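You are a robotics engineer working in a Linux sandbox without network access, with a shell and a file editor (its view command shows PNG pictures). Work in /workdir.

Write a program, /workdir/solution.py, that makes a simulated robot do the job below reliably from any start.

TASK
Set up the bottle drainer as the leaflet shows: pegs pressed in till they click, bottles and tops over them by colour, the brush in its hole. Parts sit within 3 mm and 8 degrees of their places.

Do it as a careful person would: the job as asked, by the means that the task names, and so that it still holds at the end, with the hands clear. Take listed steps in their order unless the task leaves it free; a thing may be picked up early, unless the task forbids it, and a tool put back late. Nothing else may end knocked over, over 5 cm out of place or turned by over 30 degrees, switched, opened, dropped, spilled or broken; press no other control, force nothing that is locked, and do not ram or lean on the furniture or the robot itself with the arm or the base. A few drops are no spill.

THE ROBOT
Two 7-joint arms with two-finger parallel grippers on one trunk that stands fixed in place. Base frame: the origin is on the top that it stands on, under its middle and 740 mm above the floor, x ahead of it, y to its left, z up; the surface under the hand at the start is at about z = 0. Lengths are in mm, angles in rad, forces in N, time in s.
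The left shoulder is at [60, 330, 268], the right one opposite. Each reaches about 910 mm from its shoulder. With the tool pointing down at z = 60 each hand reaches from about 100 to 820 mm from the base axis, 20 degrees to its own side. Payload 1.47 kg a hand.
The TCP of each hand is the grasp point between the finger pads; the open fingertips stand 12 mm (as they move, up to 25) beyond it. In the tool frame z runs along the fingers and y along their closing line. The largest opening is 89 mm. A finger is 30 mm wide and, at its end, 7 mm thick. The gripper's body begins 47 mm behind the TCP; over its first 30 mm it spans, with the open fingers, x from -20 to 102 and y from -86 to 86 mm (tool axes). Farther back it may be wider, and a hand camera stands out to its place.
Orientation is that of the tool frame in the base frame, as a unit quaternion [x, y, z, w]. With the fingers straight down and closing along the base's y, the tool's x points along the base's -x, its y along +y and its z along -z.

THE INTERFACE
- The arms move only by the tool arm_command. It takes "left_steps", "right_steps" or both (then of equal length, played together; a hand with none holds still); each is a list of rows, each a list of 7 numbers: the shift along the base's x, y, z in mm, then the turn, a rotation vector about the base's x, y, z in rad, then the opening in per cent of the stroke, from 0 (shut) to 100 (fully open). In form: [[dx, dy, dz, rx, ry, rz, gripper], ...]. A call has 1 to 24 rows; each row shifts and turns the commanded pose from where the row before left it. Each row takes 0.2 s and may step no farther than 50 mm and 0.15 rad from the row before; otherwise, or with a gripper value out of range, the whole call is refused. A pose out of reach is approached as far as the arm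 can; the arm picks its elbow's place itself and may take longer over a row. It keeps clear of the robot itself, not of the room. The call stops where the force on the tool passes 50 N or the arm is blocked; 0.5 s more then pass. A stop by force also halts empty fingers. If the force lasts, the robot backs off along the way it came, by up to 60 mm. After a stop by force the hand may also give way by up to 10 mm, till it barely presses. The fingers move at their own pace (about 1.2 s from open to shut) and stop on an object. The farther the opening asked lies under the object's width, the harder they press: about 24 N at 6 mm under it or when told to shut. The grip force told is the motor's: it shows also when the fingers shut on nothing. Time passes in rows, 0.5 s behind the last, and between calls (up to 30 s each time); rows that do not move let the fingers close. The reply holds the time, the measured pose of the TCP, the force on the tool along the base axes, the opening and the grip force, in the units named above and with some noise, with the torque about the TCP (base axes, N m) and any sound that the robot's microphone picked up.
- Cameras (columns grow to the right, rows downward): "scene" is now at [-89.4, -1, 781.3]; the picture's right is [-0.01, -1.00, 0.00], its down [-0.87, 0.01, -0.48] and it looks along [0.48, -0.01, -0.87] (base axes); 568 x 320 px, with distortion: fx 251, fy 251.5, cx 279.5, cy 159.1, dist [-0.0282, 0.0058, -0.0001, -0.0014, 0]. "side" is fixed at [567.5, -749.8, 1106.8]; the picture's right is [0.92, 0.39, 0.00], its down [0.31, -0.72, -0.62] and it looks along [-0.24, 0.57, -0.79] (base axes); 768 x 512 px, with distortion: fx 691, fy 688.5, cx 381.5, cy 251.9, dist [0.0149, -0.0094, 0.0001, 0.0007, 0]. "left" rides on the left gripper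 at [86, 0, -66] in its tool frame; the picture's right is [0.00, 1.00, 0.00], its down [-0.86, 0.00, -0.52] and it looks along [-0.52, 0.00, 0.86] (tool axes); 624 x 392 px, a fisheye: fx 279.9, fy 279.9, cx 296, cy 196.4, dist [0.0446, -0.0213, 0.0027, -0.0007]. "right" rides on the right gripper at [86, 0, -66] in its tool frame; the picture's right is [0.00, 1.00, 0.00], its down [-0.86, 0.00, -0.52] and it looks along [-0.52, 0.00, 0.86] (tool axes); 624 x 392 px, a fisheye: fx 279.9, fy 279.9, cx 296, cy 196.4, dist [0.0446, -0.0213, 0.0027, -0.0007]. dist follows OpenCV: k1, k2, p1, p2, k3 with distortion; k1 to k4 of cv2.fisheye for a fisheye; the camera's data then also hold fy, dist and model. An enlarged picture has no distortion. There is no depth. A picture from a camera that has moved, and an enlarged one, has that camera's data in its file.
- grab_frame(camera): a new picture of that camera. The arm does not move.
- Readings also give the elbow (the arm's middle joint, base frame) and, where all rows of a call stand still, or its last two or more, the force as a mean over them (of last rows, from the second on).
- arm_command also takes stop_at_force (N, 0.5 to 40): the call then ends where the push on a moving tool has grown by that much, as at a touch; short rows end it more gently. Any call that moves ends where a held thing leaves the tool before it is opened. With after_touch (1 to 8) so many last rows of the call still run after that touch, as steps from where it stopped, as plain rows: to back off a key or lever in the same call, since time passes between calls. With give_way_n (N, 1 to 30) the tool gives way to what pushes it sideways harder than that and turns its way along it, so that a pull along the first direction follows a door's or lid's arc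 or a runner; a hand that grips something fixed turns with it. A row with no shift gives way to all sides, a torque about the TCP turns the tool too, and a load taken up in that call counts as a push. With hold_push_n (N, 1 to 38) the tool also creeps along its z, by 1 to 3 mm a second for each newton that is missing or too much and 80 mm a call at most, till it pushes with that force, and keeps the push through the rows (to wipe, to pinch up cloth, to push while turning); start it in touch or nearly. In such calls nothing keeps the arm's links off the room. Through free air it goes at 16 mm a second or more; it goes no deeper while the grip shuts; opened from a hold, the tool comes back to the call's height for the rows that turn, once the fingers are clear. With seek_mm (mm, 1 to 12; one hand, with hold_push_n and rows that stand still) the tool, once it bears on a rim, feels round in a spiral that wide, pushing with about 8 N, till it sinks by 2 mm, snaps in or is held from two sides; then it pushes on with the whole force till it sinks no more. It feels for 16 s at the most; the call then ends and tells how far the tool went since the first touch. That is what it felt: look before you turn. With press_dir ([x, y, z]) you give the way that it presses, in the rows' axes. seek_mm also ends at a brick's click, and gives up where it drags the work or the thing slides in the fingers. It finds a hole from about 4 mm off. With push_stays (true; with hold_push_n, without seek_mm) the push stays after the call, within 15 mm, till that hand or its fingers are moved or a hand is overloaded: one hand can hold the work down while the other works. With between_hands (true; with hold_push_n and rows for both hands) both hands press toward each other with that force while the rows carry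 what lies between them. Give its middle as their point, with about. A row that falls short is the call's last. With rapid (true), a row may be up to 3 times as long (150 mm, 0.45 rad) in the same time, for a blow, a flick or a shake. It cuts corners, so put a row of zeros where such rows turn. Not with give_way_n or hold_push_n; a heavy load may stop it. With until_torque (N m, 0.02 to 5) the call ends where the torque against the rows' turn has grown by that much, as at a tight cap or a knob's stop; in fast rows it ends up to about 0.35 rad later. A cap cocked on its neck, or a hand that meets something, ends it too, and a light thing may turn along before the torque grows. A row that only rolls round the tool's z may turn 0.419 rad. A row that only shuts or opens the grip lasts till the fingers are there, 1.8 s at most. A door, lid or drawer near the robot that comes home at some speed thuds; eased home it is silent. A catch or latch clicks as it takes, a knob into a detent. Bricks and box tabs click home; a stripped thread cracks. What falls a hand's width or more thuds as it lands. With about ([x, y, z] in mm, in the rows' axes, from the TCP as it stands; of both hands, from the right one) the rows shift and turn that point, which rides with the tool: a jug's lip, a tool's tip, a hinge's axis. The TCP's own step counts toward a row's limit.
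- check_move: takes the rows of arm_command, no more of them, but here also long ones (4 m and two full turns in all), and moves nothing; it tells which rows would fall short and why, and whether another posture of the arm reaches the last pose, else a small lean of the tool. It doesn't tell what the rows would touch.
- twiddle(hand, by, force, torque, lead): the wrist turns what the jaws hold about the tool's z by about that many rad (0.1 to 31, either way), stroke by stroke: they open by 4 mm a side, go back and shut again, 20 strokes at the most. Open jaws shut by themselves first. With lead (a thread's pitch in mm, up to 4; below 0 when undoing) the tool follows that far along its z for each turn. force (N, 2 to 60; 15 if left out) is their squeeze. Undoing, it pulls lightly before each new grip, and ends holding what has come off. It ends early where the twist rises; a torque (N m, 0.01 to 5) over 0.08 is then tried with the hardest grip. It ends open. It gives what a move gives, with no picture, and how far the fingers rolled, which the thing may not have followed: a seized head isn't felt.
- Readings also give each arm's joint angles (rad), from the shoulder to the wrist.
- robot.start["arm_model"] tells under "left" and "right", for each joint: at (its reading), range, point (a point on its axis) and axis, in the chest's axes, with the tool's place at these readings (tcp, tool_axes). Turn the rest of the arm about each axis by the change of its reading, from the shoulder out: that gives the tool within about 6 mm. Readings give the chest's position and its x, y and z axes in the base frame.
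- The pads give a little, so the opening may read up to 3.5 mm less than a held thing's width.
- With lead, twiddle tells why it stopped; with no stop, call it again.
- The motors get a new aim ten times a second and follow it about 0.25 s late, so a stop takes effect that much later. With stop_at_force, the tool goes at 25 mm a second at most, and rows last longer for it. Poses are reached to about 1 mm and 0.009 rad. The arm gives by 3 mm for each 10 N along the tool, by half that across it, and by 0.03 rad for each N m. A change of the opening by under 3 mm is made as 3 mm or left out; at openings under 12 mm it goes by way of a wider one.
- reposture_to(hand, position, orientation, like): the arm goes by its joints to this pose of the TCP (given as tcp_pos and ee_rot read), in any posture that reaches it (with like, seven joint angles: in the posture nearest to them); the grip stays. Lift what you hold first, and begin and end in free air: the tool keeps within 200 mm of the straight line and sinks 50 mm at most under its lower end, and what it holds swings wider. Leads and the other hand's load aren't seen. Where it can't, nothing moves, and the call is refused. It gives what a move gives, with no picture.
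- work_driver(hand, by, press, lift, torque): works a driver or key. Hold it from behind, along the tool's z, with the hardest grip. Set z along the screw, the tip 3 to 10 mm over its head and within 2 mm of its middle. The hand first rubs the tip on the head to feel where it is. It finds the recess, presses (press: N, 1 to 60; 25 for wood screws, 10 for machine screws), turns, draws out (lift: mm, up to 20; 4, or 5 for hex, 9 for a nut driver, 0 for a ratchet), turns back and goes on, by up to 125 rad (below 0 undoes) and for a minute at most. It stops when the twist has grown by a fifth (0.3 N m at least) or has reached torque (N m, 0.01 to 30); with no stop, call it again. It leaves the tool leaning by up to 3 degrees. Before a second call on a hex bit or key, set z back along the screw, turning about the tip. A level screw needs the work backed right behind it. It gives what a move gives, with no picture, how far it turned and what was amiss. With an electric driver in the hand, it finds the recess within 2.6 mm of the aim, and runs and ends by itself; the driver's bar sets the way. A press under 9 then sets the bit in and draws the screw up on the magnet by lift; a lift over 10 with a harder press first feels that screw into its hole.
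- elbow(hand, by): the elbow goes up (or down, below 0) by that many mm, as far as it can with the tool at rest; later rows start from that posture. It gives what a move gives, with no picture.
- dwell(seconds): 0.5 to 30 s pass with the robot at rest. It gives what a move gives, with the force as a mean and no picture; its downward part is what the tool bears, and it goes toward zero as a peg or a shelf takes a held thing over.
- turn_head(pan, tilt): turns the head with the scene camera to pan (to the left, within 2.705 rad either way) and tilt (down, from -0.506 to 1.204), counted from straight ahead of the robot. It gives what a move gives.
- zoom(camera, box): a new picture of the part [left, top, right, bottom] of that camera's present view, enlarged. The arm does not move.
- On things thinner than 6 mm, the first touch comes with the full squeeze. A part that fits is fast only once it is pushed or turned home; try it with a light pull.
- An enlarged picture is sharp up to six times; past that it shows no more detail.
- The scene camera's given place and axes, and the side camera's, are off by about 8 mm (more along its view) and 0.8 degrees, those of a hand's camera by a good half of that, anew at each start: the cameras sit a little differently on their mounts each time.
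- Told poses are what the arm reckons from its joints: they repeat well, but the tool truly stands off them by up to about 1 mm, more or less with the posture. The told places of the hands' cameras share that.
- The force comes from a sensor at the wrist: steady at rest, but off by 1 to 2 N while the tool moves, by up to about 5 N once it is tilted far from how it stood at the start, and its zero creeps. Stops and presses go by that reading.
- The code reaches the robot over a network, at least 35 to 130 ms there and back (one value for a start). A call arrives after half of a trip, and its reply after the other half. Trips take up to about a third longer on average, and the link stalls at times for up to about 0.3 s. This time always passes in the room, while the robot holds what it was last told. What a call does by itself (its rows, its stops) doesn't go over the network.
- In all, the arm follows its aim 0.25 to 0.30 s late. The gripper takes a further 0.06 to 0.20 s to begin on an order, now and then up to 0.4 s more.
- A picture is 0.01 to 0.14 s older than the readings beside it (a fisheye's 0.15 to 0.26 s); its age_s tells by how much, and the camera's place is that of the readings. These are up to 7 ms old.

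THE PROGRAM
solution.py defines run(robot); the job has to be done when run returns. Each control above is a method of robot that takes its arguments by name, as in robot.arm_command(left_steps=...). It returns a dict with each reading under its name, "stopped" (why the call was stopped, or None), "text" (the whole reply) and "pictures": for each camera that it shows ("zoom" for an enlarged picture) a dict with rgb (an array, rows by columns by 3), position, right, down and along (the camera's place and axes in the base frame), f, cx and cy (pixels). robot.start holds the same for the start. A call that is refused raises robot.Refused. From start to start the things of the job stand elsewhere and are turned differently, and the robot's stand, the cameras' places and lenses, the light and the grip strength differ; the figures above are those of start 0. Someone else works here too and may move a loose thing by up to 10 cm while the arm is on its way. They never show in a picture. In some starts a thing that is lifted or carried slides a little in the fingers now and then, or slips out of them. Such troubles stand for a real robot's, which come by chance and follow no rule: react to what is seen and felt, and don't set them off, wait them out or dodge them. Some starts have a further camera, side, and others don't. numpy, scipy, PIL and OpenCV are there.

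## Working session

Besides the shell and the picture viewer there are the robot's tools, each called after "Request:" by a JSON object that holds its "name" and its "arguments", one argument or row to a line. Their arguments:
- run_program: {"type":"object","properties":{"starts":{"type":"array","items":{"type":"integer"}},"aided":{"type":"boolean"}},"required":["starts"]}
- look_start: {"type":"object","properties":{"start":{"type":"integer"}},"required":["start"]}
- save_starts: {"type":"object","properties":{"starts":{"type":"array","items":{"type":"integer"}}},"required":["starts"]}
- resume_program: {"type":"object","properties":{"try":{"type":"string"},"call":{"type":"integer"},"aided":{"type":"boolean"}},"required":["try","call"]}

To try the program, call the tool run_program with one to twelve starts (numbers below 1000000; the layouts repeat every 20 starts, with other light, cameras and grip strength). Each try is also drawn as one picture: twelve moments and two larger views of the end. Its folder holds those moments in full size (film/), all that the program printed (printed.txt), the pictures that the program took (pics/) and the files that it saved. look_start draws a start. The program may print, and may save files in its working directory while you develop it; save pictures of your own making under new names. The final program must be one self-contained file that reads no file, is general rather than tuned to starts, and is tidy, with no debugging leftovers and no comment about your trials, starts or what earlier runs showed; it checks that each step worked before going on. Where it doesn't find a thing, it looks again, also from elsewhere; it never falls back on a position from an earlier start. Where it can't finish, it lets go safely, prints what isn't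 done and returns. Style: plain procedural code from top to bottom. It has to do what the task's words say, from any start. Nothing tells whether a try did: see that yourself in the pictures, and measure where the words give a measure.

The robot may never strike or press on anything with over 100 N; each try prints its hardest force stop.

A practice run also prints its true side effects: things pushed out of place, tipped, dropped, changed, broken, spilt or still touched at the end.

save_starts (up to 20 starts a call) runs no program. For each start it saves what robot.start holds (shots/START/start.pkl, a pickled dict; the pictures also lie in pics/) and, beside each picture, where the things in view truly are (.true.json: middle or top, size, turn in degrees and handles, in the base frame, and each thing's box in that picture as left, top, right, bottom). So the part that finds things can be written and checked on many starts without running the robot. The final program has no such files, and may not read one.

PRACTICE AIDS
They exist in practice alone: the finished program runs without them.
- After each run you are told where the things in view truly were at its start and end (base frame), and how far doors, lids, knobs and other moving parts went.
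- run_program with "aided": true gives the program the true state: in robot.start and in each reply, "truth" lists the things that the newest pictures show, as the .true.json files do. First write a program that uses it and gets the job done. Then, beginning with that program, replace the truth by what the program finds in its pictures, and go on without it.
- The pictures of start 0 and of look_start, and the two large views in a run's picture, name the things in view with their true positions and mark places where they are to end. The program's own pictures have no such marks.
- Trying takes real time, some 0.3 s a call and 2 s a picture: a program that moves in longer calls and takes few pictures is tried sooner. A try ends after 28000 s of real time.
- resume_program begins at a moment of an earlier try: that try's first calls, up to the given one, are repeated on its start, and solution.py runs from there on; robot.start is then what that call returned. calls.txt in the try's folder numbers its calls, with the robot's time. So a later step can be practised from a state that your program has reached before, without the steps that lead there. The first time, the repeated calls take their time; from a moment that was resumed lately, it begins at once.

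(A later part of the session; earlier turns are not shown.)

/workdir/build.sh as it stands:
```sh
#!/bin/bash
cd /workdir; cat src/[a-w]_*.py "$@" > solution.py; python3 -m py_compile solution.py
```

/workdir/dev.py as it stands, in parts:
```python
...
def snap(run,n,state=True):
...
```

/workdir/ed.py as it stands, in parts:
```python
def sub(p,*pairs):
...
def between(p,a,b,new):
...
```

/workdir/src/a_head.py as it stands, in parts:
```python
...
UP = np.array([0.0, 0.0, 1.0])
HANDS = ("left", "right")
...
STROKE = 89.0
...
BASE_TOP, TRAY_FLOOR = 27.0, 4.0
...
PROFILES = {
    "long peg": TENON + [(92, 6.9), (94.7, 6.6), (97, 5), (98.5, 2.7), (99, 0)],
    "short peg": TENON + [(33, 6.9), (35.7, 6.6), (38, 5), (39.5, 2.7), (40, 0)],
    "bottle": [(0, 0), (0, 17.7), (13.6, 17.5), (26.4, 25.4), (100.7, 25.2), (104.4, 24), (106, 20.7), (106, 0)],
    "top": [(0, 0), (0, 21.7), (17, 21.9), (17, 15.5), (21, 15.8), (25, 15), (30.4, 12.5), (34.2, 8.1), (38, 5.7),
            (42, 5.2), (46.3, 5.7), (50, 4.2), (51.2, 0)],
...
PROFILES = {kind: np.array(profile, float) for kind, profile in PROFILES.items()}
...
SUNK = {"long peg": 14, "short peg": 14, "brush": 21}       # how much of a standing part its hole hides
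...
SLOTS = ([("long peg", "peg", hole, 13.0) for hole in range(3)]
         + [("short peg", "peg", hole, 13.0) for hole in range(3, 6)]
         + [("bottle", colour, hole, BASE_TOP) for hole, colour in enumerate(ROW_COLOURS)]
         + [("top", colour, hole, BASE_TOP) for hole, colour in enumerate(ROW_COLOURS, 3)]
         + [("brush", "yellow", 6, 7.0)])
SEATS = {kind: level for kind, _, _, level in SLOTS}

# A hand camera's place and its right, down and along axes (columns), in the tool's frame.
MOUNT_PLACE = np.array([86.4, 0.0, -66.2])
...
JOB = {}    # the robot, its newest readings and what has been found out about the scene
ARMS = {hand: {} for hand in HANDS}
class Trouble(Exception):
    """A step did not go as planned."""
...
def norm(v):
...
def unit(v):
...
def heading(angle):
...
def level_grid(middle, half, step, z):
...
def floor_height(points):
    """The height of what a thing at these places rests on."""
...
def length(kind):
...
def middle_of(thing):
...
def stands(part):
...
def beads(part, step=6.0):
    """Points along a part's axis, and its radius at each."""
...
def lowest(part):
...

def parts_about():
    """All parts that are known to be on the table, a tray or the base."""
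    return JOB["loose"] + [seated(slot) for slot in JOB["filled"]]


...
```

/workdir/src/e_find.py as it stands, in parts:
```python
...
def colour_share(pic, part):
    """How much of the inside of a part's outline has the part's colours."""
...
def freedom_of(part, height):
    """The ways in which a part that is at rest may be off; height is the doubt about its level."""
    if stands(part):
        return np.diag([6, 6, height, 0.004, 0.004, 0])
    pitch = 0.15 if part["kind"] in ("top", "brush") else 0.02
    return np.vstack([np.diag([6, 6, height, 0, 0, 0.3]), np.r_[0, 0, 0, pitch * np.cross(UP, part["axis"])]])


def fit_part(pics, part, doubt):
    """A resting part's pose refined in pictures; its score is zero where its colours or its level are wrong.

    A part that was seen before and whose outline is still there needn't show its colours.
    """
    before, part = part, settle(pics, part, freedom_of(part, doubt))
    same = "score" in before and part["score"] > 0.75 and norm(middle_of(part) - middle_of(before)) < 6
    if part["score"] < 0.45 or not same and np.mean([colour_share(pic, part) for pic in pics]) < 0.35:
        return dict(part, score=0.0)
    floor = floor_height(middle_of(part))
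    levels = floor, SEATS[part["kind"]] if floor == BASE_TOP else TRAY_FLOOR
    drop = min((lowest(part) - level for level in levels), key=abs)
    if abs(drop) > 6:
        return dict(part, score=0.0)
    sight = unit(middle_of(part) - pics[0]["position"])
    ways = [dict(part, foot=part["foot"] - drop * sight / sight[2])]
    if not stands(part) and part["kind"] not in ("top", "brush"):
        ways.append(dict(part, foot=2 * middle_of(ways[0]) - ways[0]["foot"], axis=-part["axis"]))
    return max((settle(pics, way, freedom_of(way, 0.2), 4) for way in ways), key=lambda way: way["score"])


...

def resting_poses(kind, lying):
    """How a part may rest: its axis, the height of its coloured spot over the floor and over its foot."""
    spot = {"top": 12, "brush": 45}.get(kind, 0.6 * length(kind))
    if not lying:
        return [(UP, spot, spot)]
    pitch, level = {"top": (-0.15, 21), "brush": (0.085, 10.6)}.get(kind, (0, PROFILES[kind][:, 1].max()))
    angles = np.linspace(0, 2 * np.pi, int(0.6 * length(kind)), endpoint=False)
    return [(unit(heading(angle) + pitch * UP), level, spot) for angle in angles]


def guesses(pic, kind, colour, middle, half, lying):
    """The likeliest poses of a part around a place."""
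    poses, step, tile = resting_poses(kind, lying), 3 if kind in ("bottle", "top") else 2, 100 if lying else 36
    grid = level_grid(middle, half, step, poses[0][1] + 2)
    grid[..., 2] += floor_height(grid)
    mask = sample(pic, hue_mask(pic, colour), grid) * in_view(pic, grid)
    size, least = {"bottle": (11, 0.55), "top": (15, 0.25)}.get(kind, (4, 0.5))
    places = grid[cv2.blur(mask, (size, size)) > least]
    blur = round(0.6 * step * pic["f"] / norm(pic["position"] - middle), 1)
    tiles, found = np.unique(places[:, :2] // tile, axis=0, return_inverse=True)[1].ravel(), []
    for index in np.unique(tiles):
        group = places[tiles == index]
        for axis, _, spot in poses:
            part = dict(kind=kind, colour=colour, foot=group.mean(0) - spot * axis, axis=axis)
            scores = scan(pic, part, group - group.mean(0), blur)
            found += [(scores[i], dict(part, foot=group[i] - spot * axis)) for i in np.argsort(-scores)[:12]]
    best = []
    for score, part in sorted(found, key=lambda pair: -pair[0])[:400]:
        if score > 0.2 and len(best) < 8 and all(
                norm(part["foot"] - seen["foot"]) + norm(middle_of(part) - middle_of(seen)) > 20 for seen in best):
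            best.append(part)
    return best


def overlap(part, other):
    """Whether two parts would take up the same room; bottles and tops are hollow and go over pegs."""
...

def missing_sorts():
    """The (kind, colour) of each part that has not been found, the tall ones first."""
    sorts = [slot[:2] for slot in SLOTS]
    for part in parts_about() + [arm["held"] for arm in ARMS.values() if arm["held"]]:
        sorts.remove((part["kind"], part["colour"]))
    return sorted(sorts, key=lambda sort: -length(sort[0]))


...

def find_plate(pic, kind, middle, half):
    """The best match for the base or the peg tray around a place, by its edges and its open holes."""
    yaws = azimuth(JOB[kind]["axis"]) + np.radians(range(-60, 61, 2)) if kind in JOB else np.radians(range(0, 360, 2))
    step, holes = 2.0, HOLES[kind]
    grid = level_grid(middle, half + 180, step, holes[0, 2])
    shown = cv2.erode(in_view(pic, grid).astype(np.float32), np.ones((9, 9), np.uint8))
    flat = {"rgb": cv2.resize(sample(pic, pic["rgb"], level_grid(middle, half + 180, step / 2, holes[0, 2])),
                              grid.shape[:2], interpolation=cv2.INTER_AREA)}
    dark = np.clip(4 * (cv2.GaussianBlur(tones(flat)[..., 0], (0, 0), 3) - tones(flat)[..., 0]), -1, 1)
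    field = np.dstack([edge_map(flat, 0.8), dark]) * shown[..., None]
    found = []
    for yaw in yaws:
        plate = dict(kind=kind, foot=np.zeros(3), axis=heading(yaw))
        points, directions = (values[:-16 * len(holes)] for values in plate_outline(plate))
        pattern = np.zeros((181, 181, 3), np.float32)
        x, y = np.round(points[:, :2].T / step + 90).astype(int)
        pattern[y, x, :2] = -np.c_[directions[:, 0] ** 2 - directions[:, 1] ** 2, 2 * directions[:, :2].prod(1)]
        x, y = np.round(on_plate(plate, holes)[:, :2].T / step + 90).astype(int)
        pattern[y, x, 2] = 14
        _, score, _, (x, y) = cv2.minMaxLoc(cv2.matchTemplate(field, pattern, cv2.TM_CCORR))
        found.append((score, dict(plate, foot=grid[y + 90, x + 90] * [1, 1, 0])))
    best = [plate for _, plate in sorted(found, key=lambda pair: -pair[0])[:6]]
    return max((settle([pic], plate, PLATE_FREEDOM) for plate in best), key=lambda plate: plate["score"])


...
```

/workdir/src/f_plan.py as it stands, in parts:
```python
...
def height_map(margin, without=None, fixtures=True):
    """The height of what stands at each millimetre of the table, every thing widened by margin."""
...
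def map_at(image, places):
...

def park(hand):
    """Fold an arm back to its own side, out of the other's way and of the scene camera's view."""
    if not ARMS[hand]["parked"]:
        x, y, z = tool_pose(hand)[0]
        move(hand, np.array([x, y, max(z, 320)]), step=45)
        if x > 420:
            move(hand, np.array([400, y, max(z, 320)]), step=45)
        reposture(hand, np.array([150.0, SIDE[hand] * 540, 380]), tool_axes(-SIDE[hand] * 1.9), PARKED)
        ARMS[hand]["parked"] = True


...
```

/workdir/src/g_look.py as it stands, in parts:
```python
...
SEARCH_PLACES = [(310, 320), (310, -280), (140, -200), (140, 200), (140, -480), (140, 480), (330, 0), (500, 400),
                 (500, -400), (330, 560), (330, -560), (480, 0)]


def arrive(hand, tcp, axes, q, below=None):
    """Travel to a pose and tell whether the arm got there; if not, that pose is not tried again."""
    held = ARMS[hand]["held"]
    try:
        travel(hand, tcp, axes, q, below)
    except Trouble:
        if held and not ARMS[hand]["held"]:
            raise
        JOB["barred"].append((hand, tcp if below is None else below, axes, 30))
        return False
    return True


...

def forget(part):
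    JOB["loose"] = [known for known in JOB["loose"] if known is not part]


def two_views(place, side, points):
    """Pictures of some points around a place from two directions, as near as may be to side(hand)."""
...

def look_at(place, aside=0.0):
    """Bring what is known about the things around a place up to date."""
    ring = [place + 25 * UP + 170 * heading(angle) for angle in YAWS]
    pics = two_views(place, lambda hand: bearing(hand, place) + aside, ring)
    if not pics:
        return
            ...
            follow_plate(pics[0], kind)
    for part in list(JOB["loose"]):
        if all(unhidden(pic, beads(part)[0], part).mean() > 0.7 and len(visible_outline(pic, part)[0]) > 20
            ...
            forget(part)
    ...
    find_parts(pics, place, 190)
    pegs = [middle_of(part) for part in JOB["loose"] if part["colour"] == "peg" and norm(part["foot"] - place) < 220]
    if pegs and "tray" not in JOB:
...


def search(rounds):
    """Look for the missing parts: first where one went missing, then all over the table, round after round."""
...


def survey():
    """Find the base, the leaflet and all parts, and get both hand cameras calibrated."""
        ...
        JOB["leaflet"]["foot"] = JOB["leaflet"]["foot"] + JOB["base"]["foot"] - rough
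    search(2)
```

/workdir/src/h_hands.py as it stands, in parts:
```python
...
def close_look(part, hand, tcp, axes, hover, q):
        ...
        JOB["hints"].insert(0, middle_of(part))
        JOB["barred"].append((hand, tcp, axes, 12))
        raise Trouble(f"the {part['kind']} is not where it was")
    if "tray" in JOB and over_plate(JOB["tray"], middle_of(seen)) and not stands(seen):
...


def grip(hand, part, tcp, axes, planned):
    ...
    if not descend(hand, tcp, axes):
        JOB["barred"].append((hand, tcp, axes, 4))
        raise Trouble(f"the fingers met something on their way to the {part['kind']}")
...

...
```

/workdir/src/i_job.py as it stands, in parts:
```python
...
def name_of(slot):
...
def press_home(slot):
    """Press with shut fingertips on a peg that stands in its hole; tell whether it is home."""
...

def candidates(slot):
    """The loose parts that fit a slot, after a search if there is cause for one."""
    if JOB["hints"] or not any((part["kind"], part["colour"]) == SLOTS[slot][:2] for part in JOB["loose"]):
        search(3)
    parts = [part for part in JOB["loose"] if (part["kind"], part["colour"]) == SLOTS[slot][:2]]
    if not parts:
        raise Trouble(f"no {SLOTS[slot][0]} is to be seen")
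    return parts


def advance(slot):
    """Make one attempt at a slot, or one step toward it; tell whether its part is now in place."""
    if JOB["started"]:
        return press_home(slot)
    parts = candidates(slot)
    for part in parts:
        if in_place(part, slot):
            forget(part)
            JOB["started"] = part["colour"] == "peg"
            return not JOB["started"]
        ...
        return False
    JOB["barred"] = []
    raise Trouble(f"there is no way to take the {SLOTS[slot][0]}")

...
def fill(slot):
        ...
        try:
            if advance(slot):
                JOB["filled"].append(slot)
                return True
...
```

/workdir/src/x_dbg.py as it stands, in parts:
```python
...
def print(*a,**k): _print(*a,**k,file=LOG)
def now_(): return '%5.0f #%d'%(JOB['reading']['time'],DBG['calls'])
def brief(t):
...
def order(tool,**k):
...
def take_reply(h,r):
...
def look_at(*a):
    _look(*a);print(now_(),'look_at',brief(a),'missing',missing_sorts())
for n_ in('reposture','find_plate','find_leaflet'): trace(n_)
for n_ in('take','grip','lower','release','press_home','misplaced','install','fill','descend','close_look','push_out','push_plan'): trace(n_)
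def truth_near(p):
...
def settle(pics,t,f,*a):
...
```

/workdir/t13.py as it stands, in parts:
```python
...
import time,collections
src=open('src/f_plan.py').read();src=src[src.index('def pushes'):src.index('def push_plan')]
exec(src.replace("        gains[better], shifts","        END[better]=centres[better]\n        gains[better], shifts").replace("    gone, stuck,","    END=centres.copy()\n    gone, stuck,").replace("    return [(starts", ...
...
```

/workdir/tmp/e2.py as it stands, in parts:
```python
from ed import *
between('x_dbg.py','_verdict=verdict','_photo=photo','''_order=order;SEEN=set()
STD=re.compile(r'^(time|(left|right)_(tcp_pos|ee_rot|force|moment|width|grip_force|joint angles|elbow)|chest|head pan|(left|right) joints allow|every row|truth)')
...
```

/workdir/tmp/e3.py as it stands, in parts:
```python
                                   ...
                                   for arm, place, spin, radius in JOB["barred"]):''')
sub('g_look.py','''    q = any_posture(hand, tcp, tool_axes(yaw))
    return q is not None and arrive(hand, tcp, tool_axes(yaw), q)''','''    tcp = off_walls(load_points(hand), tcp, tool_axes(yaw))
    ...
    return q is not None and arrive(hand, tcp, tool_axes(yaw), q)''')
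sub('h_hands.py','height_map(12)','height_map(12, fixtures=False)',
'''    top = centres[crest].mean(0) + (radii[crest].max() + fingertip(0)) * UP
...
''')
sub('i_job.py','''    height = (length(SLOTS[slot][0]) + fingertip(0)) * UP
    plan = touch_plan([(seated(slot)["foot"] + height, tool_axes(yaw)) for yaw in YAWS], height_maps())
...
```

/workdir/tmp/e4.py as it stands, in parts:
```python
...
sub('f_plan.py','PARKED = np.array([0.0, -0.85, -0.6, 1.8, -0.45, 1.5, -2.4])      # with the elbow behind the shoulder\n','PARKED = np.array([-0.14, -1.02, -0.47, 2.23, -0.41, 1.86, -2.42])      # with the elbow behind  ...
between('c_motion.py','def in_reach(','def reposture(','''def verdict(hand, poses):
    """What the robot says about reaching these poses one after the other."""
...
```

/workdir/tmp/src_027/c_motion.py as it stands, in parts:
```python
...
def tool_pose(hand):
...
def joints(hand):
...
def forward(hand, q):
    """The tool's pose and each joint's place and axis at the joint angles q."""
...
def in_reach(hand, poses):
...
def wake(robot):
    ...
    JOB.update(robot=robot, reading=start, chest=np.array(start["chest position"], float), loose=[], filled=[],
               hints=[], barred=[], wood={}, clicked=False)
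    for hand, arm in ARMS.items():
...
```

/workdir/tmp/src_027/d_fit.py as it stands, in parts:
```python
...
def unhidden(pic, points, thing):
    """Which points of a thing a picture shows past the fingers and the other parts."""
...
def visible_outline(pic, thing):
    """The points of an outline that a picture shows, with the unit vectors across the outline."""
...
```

View /workdir/tmp/m.png

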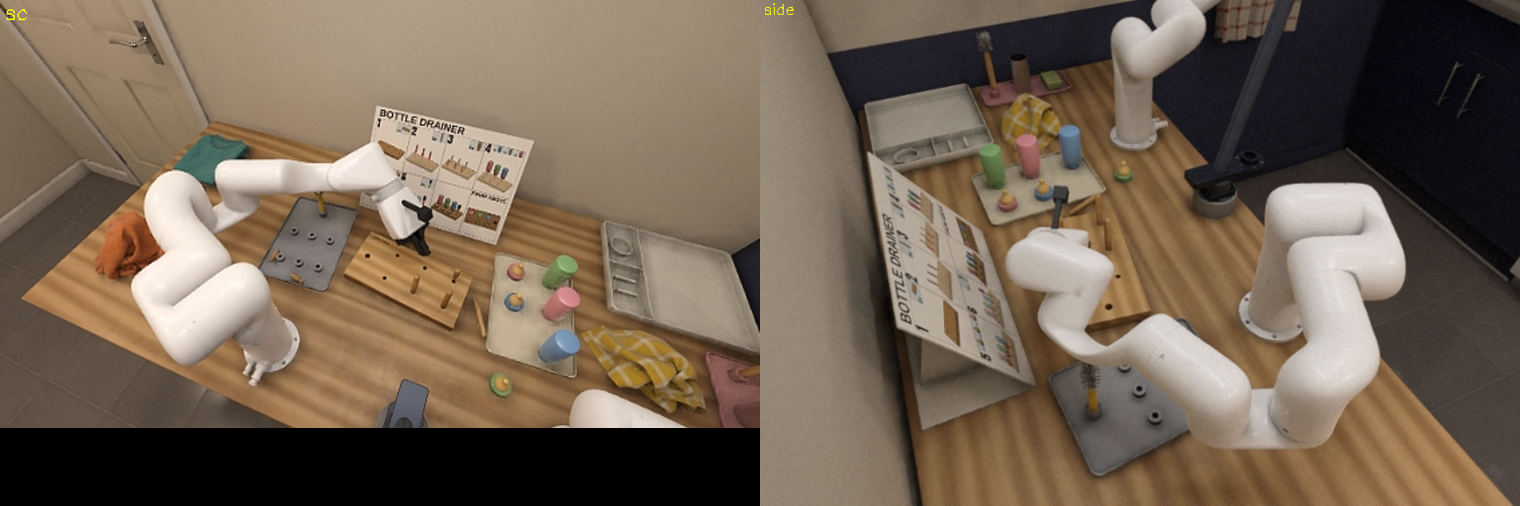

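```bash
cd /workdir && cat > tmp/e.py <<'E'
from ed import *
sub('a_head.py','''SEATS = {kind: level for kind, _, _, level in SLOTS}
''','''SEATS = {kind: level for kind, _, _, level in SLOTS}
SORTS = sorted(dict.fromkeys(slot[:2] for slot in SLOTS), key=lambda sort: -PROFILES[sort[0]][-1, 0])   # tall first
''','''def parts_about():''','''def loose_parts(sort):
    return [part for part in JOB["loose"] if (part["kind"], part["colour"]) == sort]


def forget(part):
    JOB["loose"] = [known for known in JOB["loose"] if known is not part]


def parts_about():''')
sub('c_motion.py','hints=[], barred=[],','hints=[], refuted=[], barred=[],')
sub('e_find.py','''    pitch = 0.15 if part["kind"] in ("top", "brush") else 0.02
''','''    pitch = 0.15 if part["kind"] in ("top", "brush") or abs(part["axis"][2]) > 0.07 else 0.02
''','''    floor = floor_height(middle_of(part))
    levels = floor, SEATS[part["kind"]] if floor == BASE_TOP else TRAY_FLOOR
''','''    floors = floor_height(beads(part)[0])
    levels = *floors, SEATS[part["kind"]] if floors.min() == BASE_TOP else TRAY_FLOOR
''')
between('e_find.py','def resting_poses','    mask = sample','''def resting_poses(kind, lying, slant=0.0):
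    """How a part may rest: its axis, the height of its coloured spot over the floor and over its foot.

    With a slant, one end of the lying part is propped up on something.
    """
    spot = {"top": 12, "brush": 45}.get(kind, 0.6 * length(kind))
    if not lying:
        return [(UP, spot, spot)]
    pitch, level = {"top": (-0.15, 21), "brush": (0.085, 10.6)}.get(kind, (0, PROFILES[kind][:, 1].max()))
    if slant:
        pitch += slant
        level = -lowest(dict(kind=kind, foot=-spot * unit(heading(0) + pitch * UP), axis=unit(heading(0) + pitch * UP)))
    angles = np.linspace(0, 2 * np.pi, int(0.6 * length(kind)), endpoint=False)
    return [(unit(heading(angle) + pitch * UP), level, spot) for angle in angles]


def guesses(pic, kind, colour, middle, half, lying, slant):
    """The likeliest poses of a part around a place."""
    poses, step, tile = resting_poses(kind, lying, slant), 3 if kind in ("bottle", "top") else 2, 100 if lying else 36
    grid = level_grid(middle, half, step, poses[0][1] + 2)
    grid[..., 2] += 0 if slant else floor_height(grid)
''')
between('e_find.py','def missing_sorts','def find_plate','''def missing(sort):
    """Whether fewer parts of a sort are known than the leaflet asks for."""
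    known = parts_about() + [arm["held"] for arm in ARMS.values() if arm["held"]]
    return sum(slot[:2] == sort for slot in SLOTS) > sum((part["kind"], part["colour"]) == sort for part in known)


def wanted(sort):
    return missing(sort) or any(part.get("doubtful") for part in loose_parts(sort))


def share_shown(pics, part):
    """How much of a part the pictures can show, in the worst of them."""
    return min(unhidden(pic, beads(part)[0], part).mean() * (len(visible_outline(pic, part)[0]) > 16) for pic in pics)


def credible(pics, part):
    """Whether a match is good enough; more is asked where a part is unlikely to be or has twice proved false."""
    unlikely = stands(part) and part["kind"] in SUNK and floor_height(part["foot"]) == 0
    refuted = sum(norm(middle_of(part) - place) < 30 for place in JOB["refuted"]) > 1
    return part["score"] > (0.85 if unlikely or refuted else 0.6) and share_shown(pics, part) > 0.3


def review_parts(pics, sort):
    """Refit the loose parts of a sort that two pictures should show, and forget those that are gone."""
    for part in loose_parts(sort):
        shown = share_shown(pics, part)
        if shown > 0.5:
            forget(part)
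            seen = fit_part(pics, part, 1)
            if seen["score"] > 0.6:
                JOB["loose"].append(dict(seen, doubtful=False))
            elif not part.get("doubtful") and (shown < 0.7 or any(
                    settle([pic], part, np.diag([0.3, 0.3, 0, 0, 0, 0]), 2)["score"] > 0.8 for pic in pics)):
                JOB["loose"].append(part)


def find_parts(pics, sort, middle, slants):
    """Add the best matches for a sort to the loose parts; a weak match is doubtful till another look confirms it."""
    ways = [(False, 0)] + [(True, slant) for slant in slants]
    fits = [fit_part(pics, guess, 3) for pic, way in itertools.product(pics, ways)
            for guess in guesses(pic, *sort, middle, 190, *way)]
    found = [dict(part, doubtful=part["score"] < 0.8) for part in fits if credible(pics, part)]
    for part in loose_parts(sort):
        if part.get("doubtful"):
            forget(part)
            found.append(part)
    for part in sorted(found, key=lambda part: -part["score"]):
        if missing(sort) and not any(overlap(part, known) for known in parts_about()):
            JOB["loose"].append(part)


''')
sub('f_plan.py','''def park(hand):''','''def forearm_clear(hand, drop):
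    """Whether the elbow stays well up, and the forearm clear of all things, if the tool goes down by drop."""
    elbow, wrist = forward(hand, joints(hand))[2][3:5]
    line = np.linspace(elbow - (drop / 2 + 50) * UP, wrist - (drop + 50) * UP, 30)
    return line[0, 2] > 220 and np.all(map_at(height_map(60, fixtures=False), line) < line[:, 2])


def raise_elbow(hand, below):
    """Raise the elbow if the arm would otherwise come too low as the tool goes down to a place."""
    tcp, axes = tool_pose(hand)
    if not forearm_clear(hand, tcp[2] - below[2]):
        ARMS[hand]["still"] = False
        take_reply(hand, order("elbow", hand=hand, by=250))
        if not (forearm_clear(hand, tcp[2] - below[2]) and in_reach(hand, [(below, axes)])):
            raise Trouble(f"the {hand} forearm has no room there")


def park(hand):''')
sub('g_look.py','''                 (500, -400), (330, 560), (330, -560), (480, 0)]
''','''                 (500, -400), (330, 560), (330, -560), (480, 0)]
ASIDES = (0, 1.6, -1.6)     # the sides from which a place is looked at, counted from the one far from the arm
''','''        travel(hand, tcp, axes, q, below)
''','''        travel(hand, tcp, axes, q, below)
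        raise_elbow(hand, tcp if below is None else below)
''','''def forget(part):
    JOB["loose"] = [known for known in JOB["loose"] if known is not part]


''','','''def look_at(place, aside=0.0):''','''def look_at(place, aside, slants):''','''    search(2)
''','''    search(slants=(0,))
''')
between('g_look.py','    for part in list(JOB["loose"]):','    pegs = [','''    for sort in SORTS:
        review_parts(pics, sort)
        if wanted(sort):
            find_parts(pics, sort, place, slants)
''')
between('g_look.py','def search','def survey','''def open_looks(hints):
    """The looks that may turn up a wanted part, as (place, aside), the likeliest first."""
    doubted = [middle_of(part) for part in JOB["loose"] if part.get("doubtful")]
    if "tray" in JOB and any(missing(sort) for sort in SORTS if sort[0] in SUNK):
        hints = hints + [JOB["tray"]["foot"]]
    looks = [*itertools.product(doubted, ASIDES[::-1]), *itertools.product(hints, ASIDES)]
    looks += [(place, aside) for aside in ASIDES[:3 if any(map(missing, SORTS)) else 1] for place in SEARCH_PLACES]
    return [(np.array([*place[:2], 0.0]), aside) for place, aside in looks]


def search(slants=(0, 0.18, -0.18, 0.4, -0.4)):
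    """Look again and again, from elsewhere each time, till all parts are found or no look is left."""
    hints, JOB["hints"], done = JOB["hints"], [], []
    while any(map(wanted, SORTS)):
        looks = [(place, aside) for place, aside in open_looks(hints)
                 if not any(aside == side and norm(place - spot) < 50 for spot, side in done)]
        if not looks:
            break
        done.append(looks[0])
        look_at(*looks[0], slants)
    for part in JOB["loose"]:
        part["doubtful"] = False


''')
sub('h_hands.py','''        JOB["barred"].append((hand, tcp, axes, 12))
        raise Trouble(f"the {part['kind']} is not where it was")''','''        JOB["refuted"].append(middle_of(part))
        JOB["barred"].append((hand, tcp, axes, 12))
        raise Trouble(f"the {part['kind']} is not where it was")''','''        JOB["barred"].append((hand, tcp, axes, 4))''','''        JOB["barred"].append((hand, tcp, axes, 4 if tool_pose(hand)[0][2] < tcp[2] + 20 else 50))''')
between('i_job.py','def candidates','    for part in parts:\n        if in_place','''def candidates(slot):
    """The loose parts that fit a slot, after a search if there is cause for one."""
    sort = SLOTS[slot][:2]
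    if JOB["hints"] or not loose_parts(sort):
        search()
    if JOB["refuted"] and not loose_parts(sort):
        JOB.update(hints=JOB["refuted"], refuted=[])
        search()
    return loose_parts(sort)


def advance(slot, parts):
    """Make one attempt at a slot with one of some parts, or a step toward it; tell whether the slot is now filled."""
''')
sub('i_job.py','''    JOB["barred"] = []
    raise Trouble(f"there is no way''','''    for part in parts:
        forget(part)
        JOB.update(barred=[], hints=JOB["hints"] + [middle_of(part)], refuted=JOB["refuted"] + [middle_of(part)])
    raise Trouble(f"there is no way''','''            if advance(slot):
''','''            if not (JOB["started"] or candidates(slot)):
                print(f"{name_of(slot)}: the part is nowhere to be seen")
                break
            if press_home(slot) if JOB["started"] else advance(slot, loose_parts(SLOTS[slot][:2])):
''')
sub('x_dbg.py',"brief(a),'missing',missing_sorts())","brief(a[:2]),'missing',[' '.join(s) for s in SORTS if missing(s)],'doubt',[brief(p) for p in JOB['loose'] if p.get('doubtful')])",
"for n_ in('reposture',","""_fc=forearm_clear
def forearm_clear(h,d):
    r=_fc(h,d)
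    if not r: print(now_(),'FOREARM',h,'drop %.0f'%d,forward(h,joints(h))[2][3:5].ravel(),brief(tool_pose(h)))
    return r
_tr=travel
def travel(*a):
    try: _tr(*a)
    except Trouble as e: print(now_(),'travel RAISED',e);raise
for n_ in('reposture',""")
E
./py tmp/e.py && ./build.sh src/x_dbg.py; awk 'length>120{print FILENAME":"FNR}' src/[a-w]_*.py; grep -n "missing_sorts" src/*.py *.py | grep -v solution | head
cat > tmp/v.py <<'E'
from dev import *
import time
run='runs/029_start68'
for ns,place in (((16,17),[278,-23,0]),((33,34),[247,-86,0]),((20,21),[310,-280,0])):
    pics=[snap(run,n) for n in ns];JOB['refuted']=[]
    for h in HANDS: ARMS[h]['held']=None
    sort=('long peg','peg');t=time.time()
    fits=[(s,fit_part(pics,g,3)) for pic in pics for s in (0,.18,-.18,.4,-.4) for g in guesses(pic,*sort,np.array(place,float),190,True,s)]
    print(ns,len(fits),time.time()-t)
    for s,f in sorted(fits,key=lambda f:-f[1]['score'])[:4]: print(s,middle_of(f),f['axis'],f['score'],[colour_share(p,f) for p in pics])
E
./py tmp/v.py
```

```text
(16, 17) 80 10.166685819625854
0.18 [255.25 -79.3   24.94] [-0.24 -0.87 -0.42] 0.8600730430847153 [np.float32(0.8204883), np.float32(0.93078125)]
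0.18 [255.18 -79.3   24.66] [-0.24 -0.87 -0.42] 0.8599850104675297 [np.float32(0.82831055), np.float32(0.93441606)]
0.4 [255.33 -79.32  25.24] [-0.24 -0.87 -0.42] 0.8589366040276802 [np.float32(0.8105664), np.float32(0.927457)]
0.4 [255.33 -79.32  25.24] [-0.24 -0.87 -0.42] 0.8589366040276802 [np.float32(0.8105664), np.float32(0.927457)]
(33, 34) 80 10.004202127456665
-0.4 [255.11 -80.03  25.33] [-0.23 -0.88 -0.42] 0.8900522511137223 [np.float32(0.75785196), np.float32(0.8808926)]
-0.4 [255.11 -80.03  25.33] [-0.23 -0.88 -0.42] 0.8900522507261389 [np.float32(0.75785196), np.float32(0.8808926)]
0.4 [255.02 -80.23  24.97] [-0.23 -0.88 -0.42] 0.8892937822237397 [np.float32(0.75597775), np.float32(0.8976738)]
0.4 [255.02 -80.24  24.95] [-0.23 -0.88 -0.42] 0.8890873808400792 [np.float32(0.75589883), np.float32(0.89868164)]
(20, 21) 80 9.05724835395813
0.4 [253.64 -88.97  22.15] [-0.16  0.95 -0.27] 0.745031120089894 [np.float32(0.6209491), np.float32(0.44806707)]
-0.4 [257.53 -78.99  28.36] [-0.18 -0.93 -0.32] 0.7202205177193695 [np.float32(0.8922526), np.float32(0.47995606)]
0.18 [249.59 -89.11  15.24] [ 0.16 -0.96  0.22] 0.7168092151697197 [np.float32(0.5578083), np.float32(0.39324975)]
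0.18 [247.23 -76.23  11.25] [ 0.03 -1.    0.01] 0.7136339434296538 [np.float32(0.850708), np.float32(0.37864774)]
```

```bash
cd /workdir && cat > src/x_drop.py <<'E'


# practice only: let parts fall in mid-carry
DROP={}
_fill=fill
def fill(slot):
    if 'rng' not in DROP:
        r=DROP['rng']=np.random.default_rng(int(abs(JOB['base']['foot'][:2]).sum()*1000))
        DROP['slots']={int(r.integers(3)),3+int(r.integers(3)),6+int(r.integers(3)),9+int(r.integers(3))}|({12} if r.random()<0.6 else set())
        print('DROPS',DROP['slots'])
    DROP['now']=slot in DROP['slots'];DROP['slots'].discard(slot)
    ok=_fill(slot)
    if not ok: print('FAILED slot',slot)
    return ok
def set_up():
    for slot in range(13): fill(slot)
_cmd=command
def command(hand,rows,**o):
    held=ARMS[hand]['held']
    if held and DROP.get('now') and len(rows)>12 and norm(np.sum(rows,0)[:2])>80:
        DROP['now']=False
        k=int(DROP['rng'].integers(3,len(rows)-2));rows=np.array(rows[:k+3],float);rows[k:,6]=100*(held['span']+6)/STROKE
        print(now_(),'DROP',held['kind'],k,len(rows))
        _cmd(hand,rows.tolist(),**o);_cmd(hand,[[0]*7])
        return False
    return _cmd(hand,rows,**o)
_search=search
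def search(*a,**k):
    _search(*a,**k)
    for p in JOB['loose']:
        if not stands(p) and (p['kind']!='short peg' or JOB['filled']): print(now_(),'lying',brief(p),truth_near(p))
E
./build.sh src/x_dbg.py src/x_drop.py
```

```text
(no output)
```

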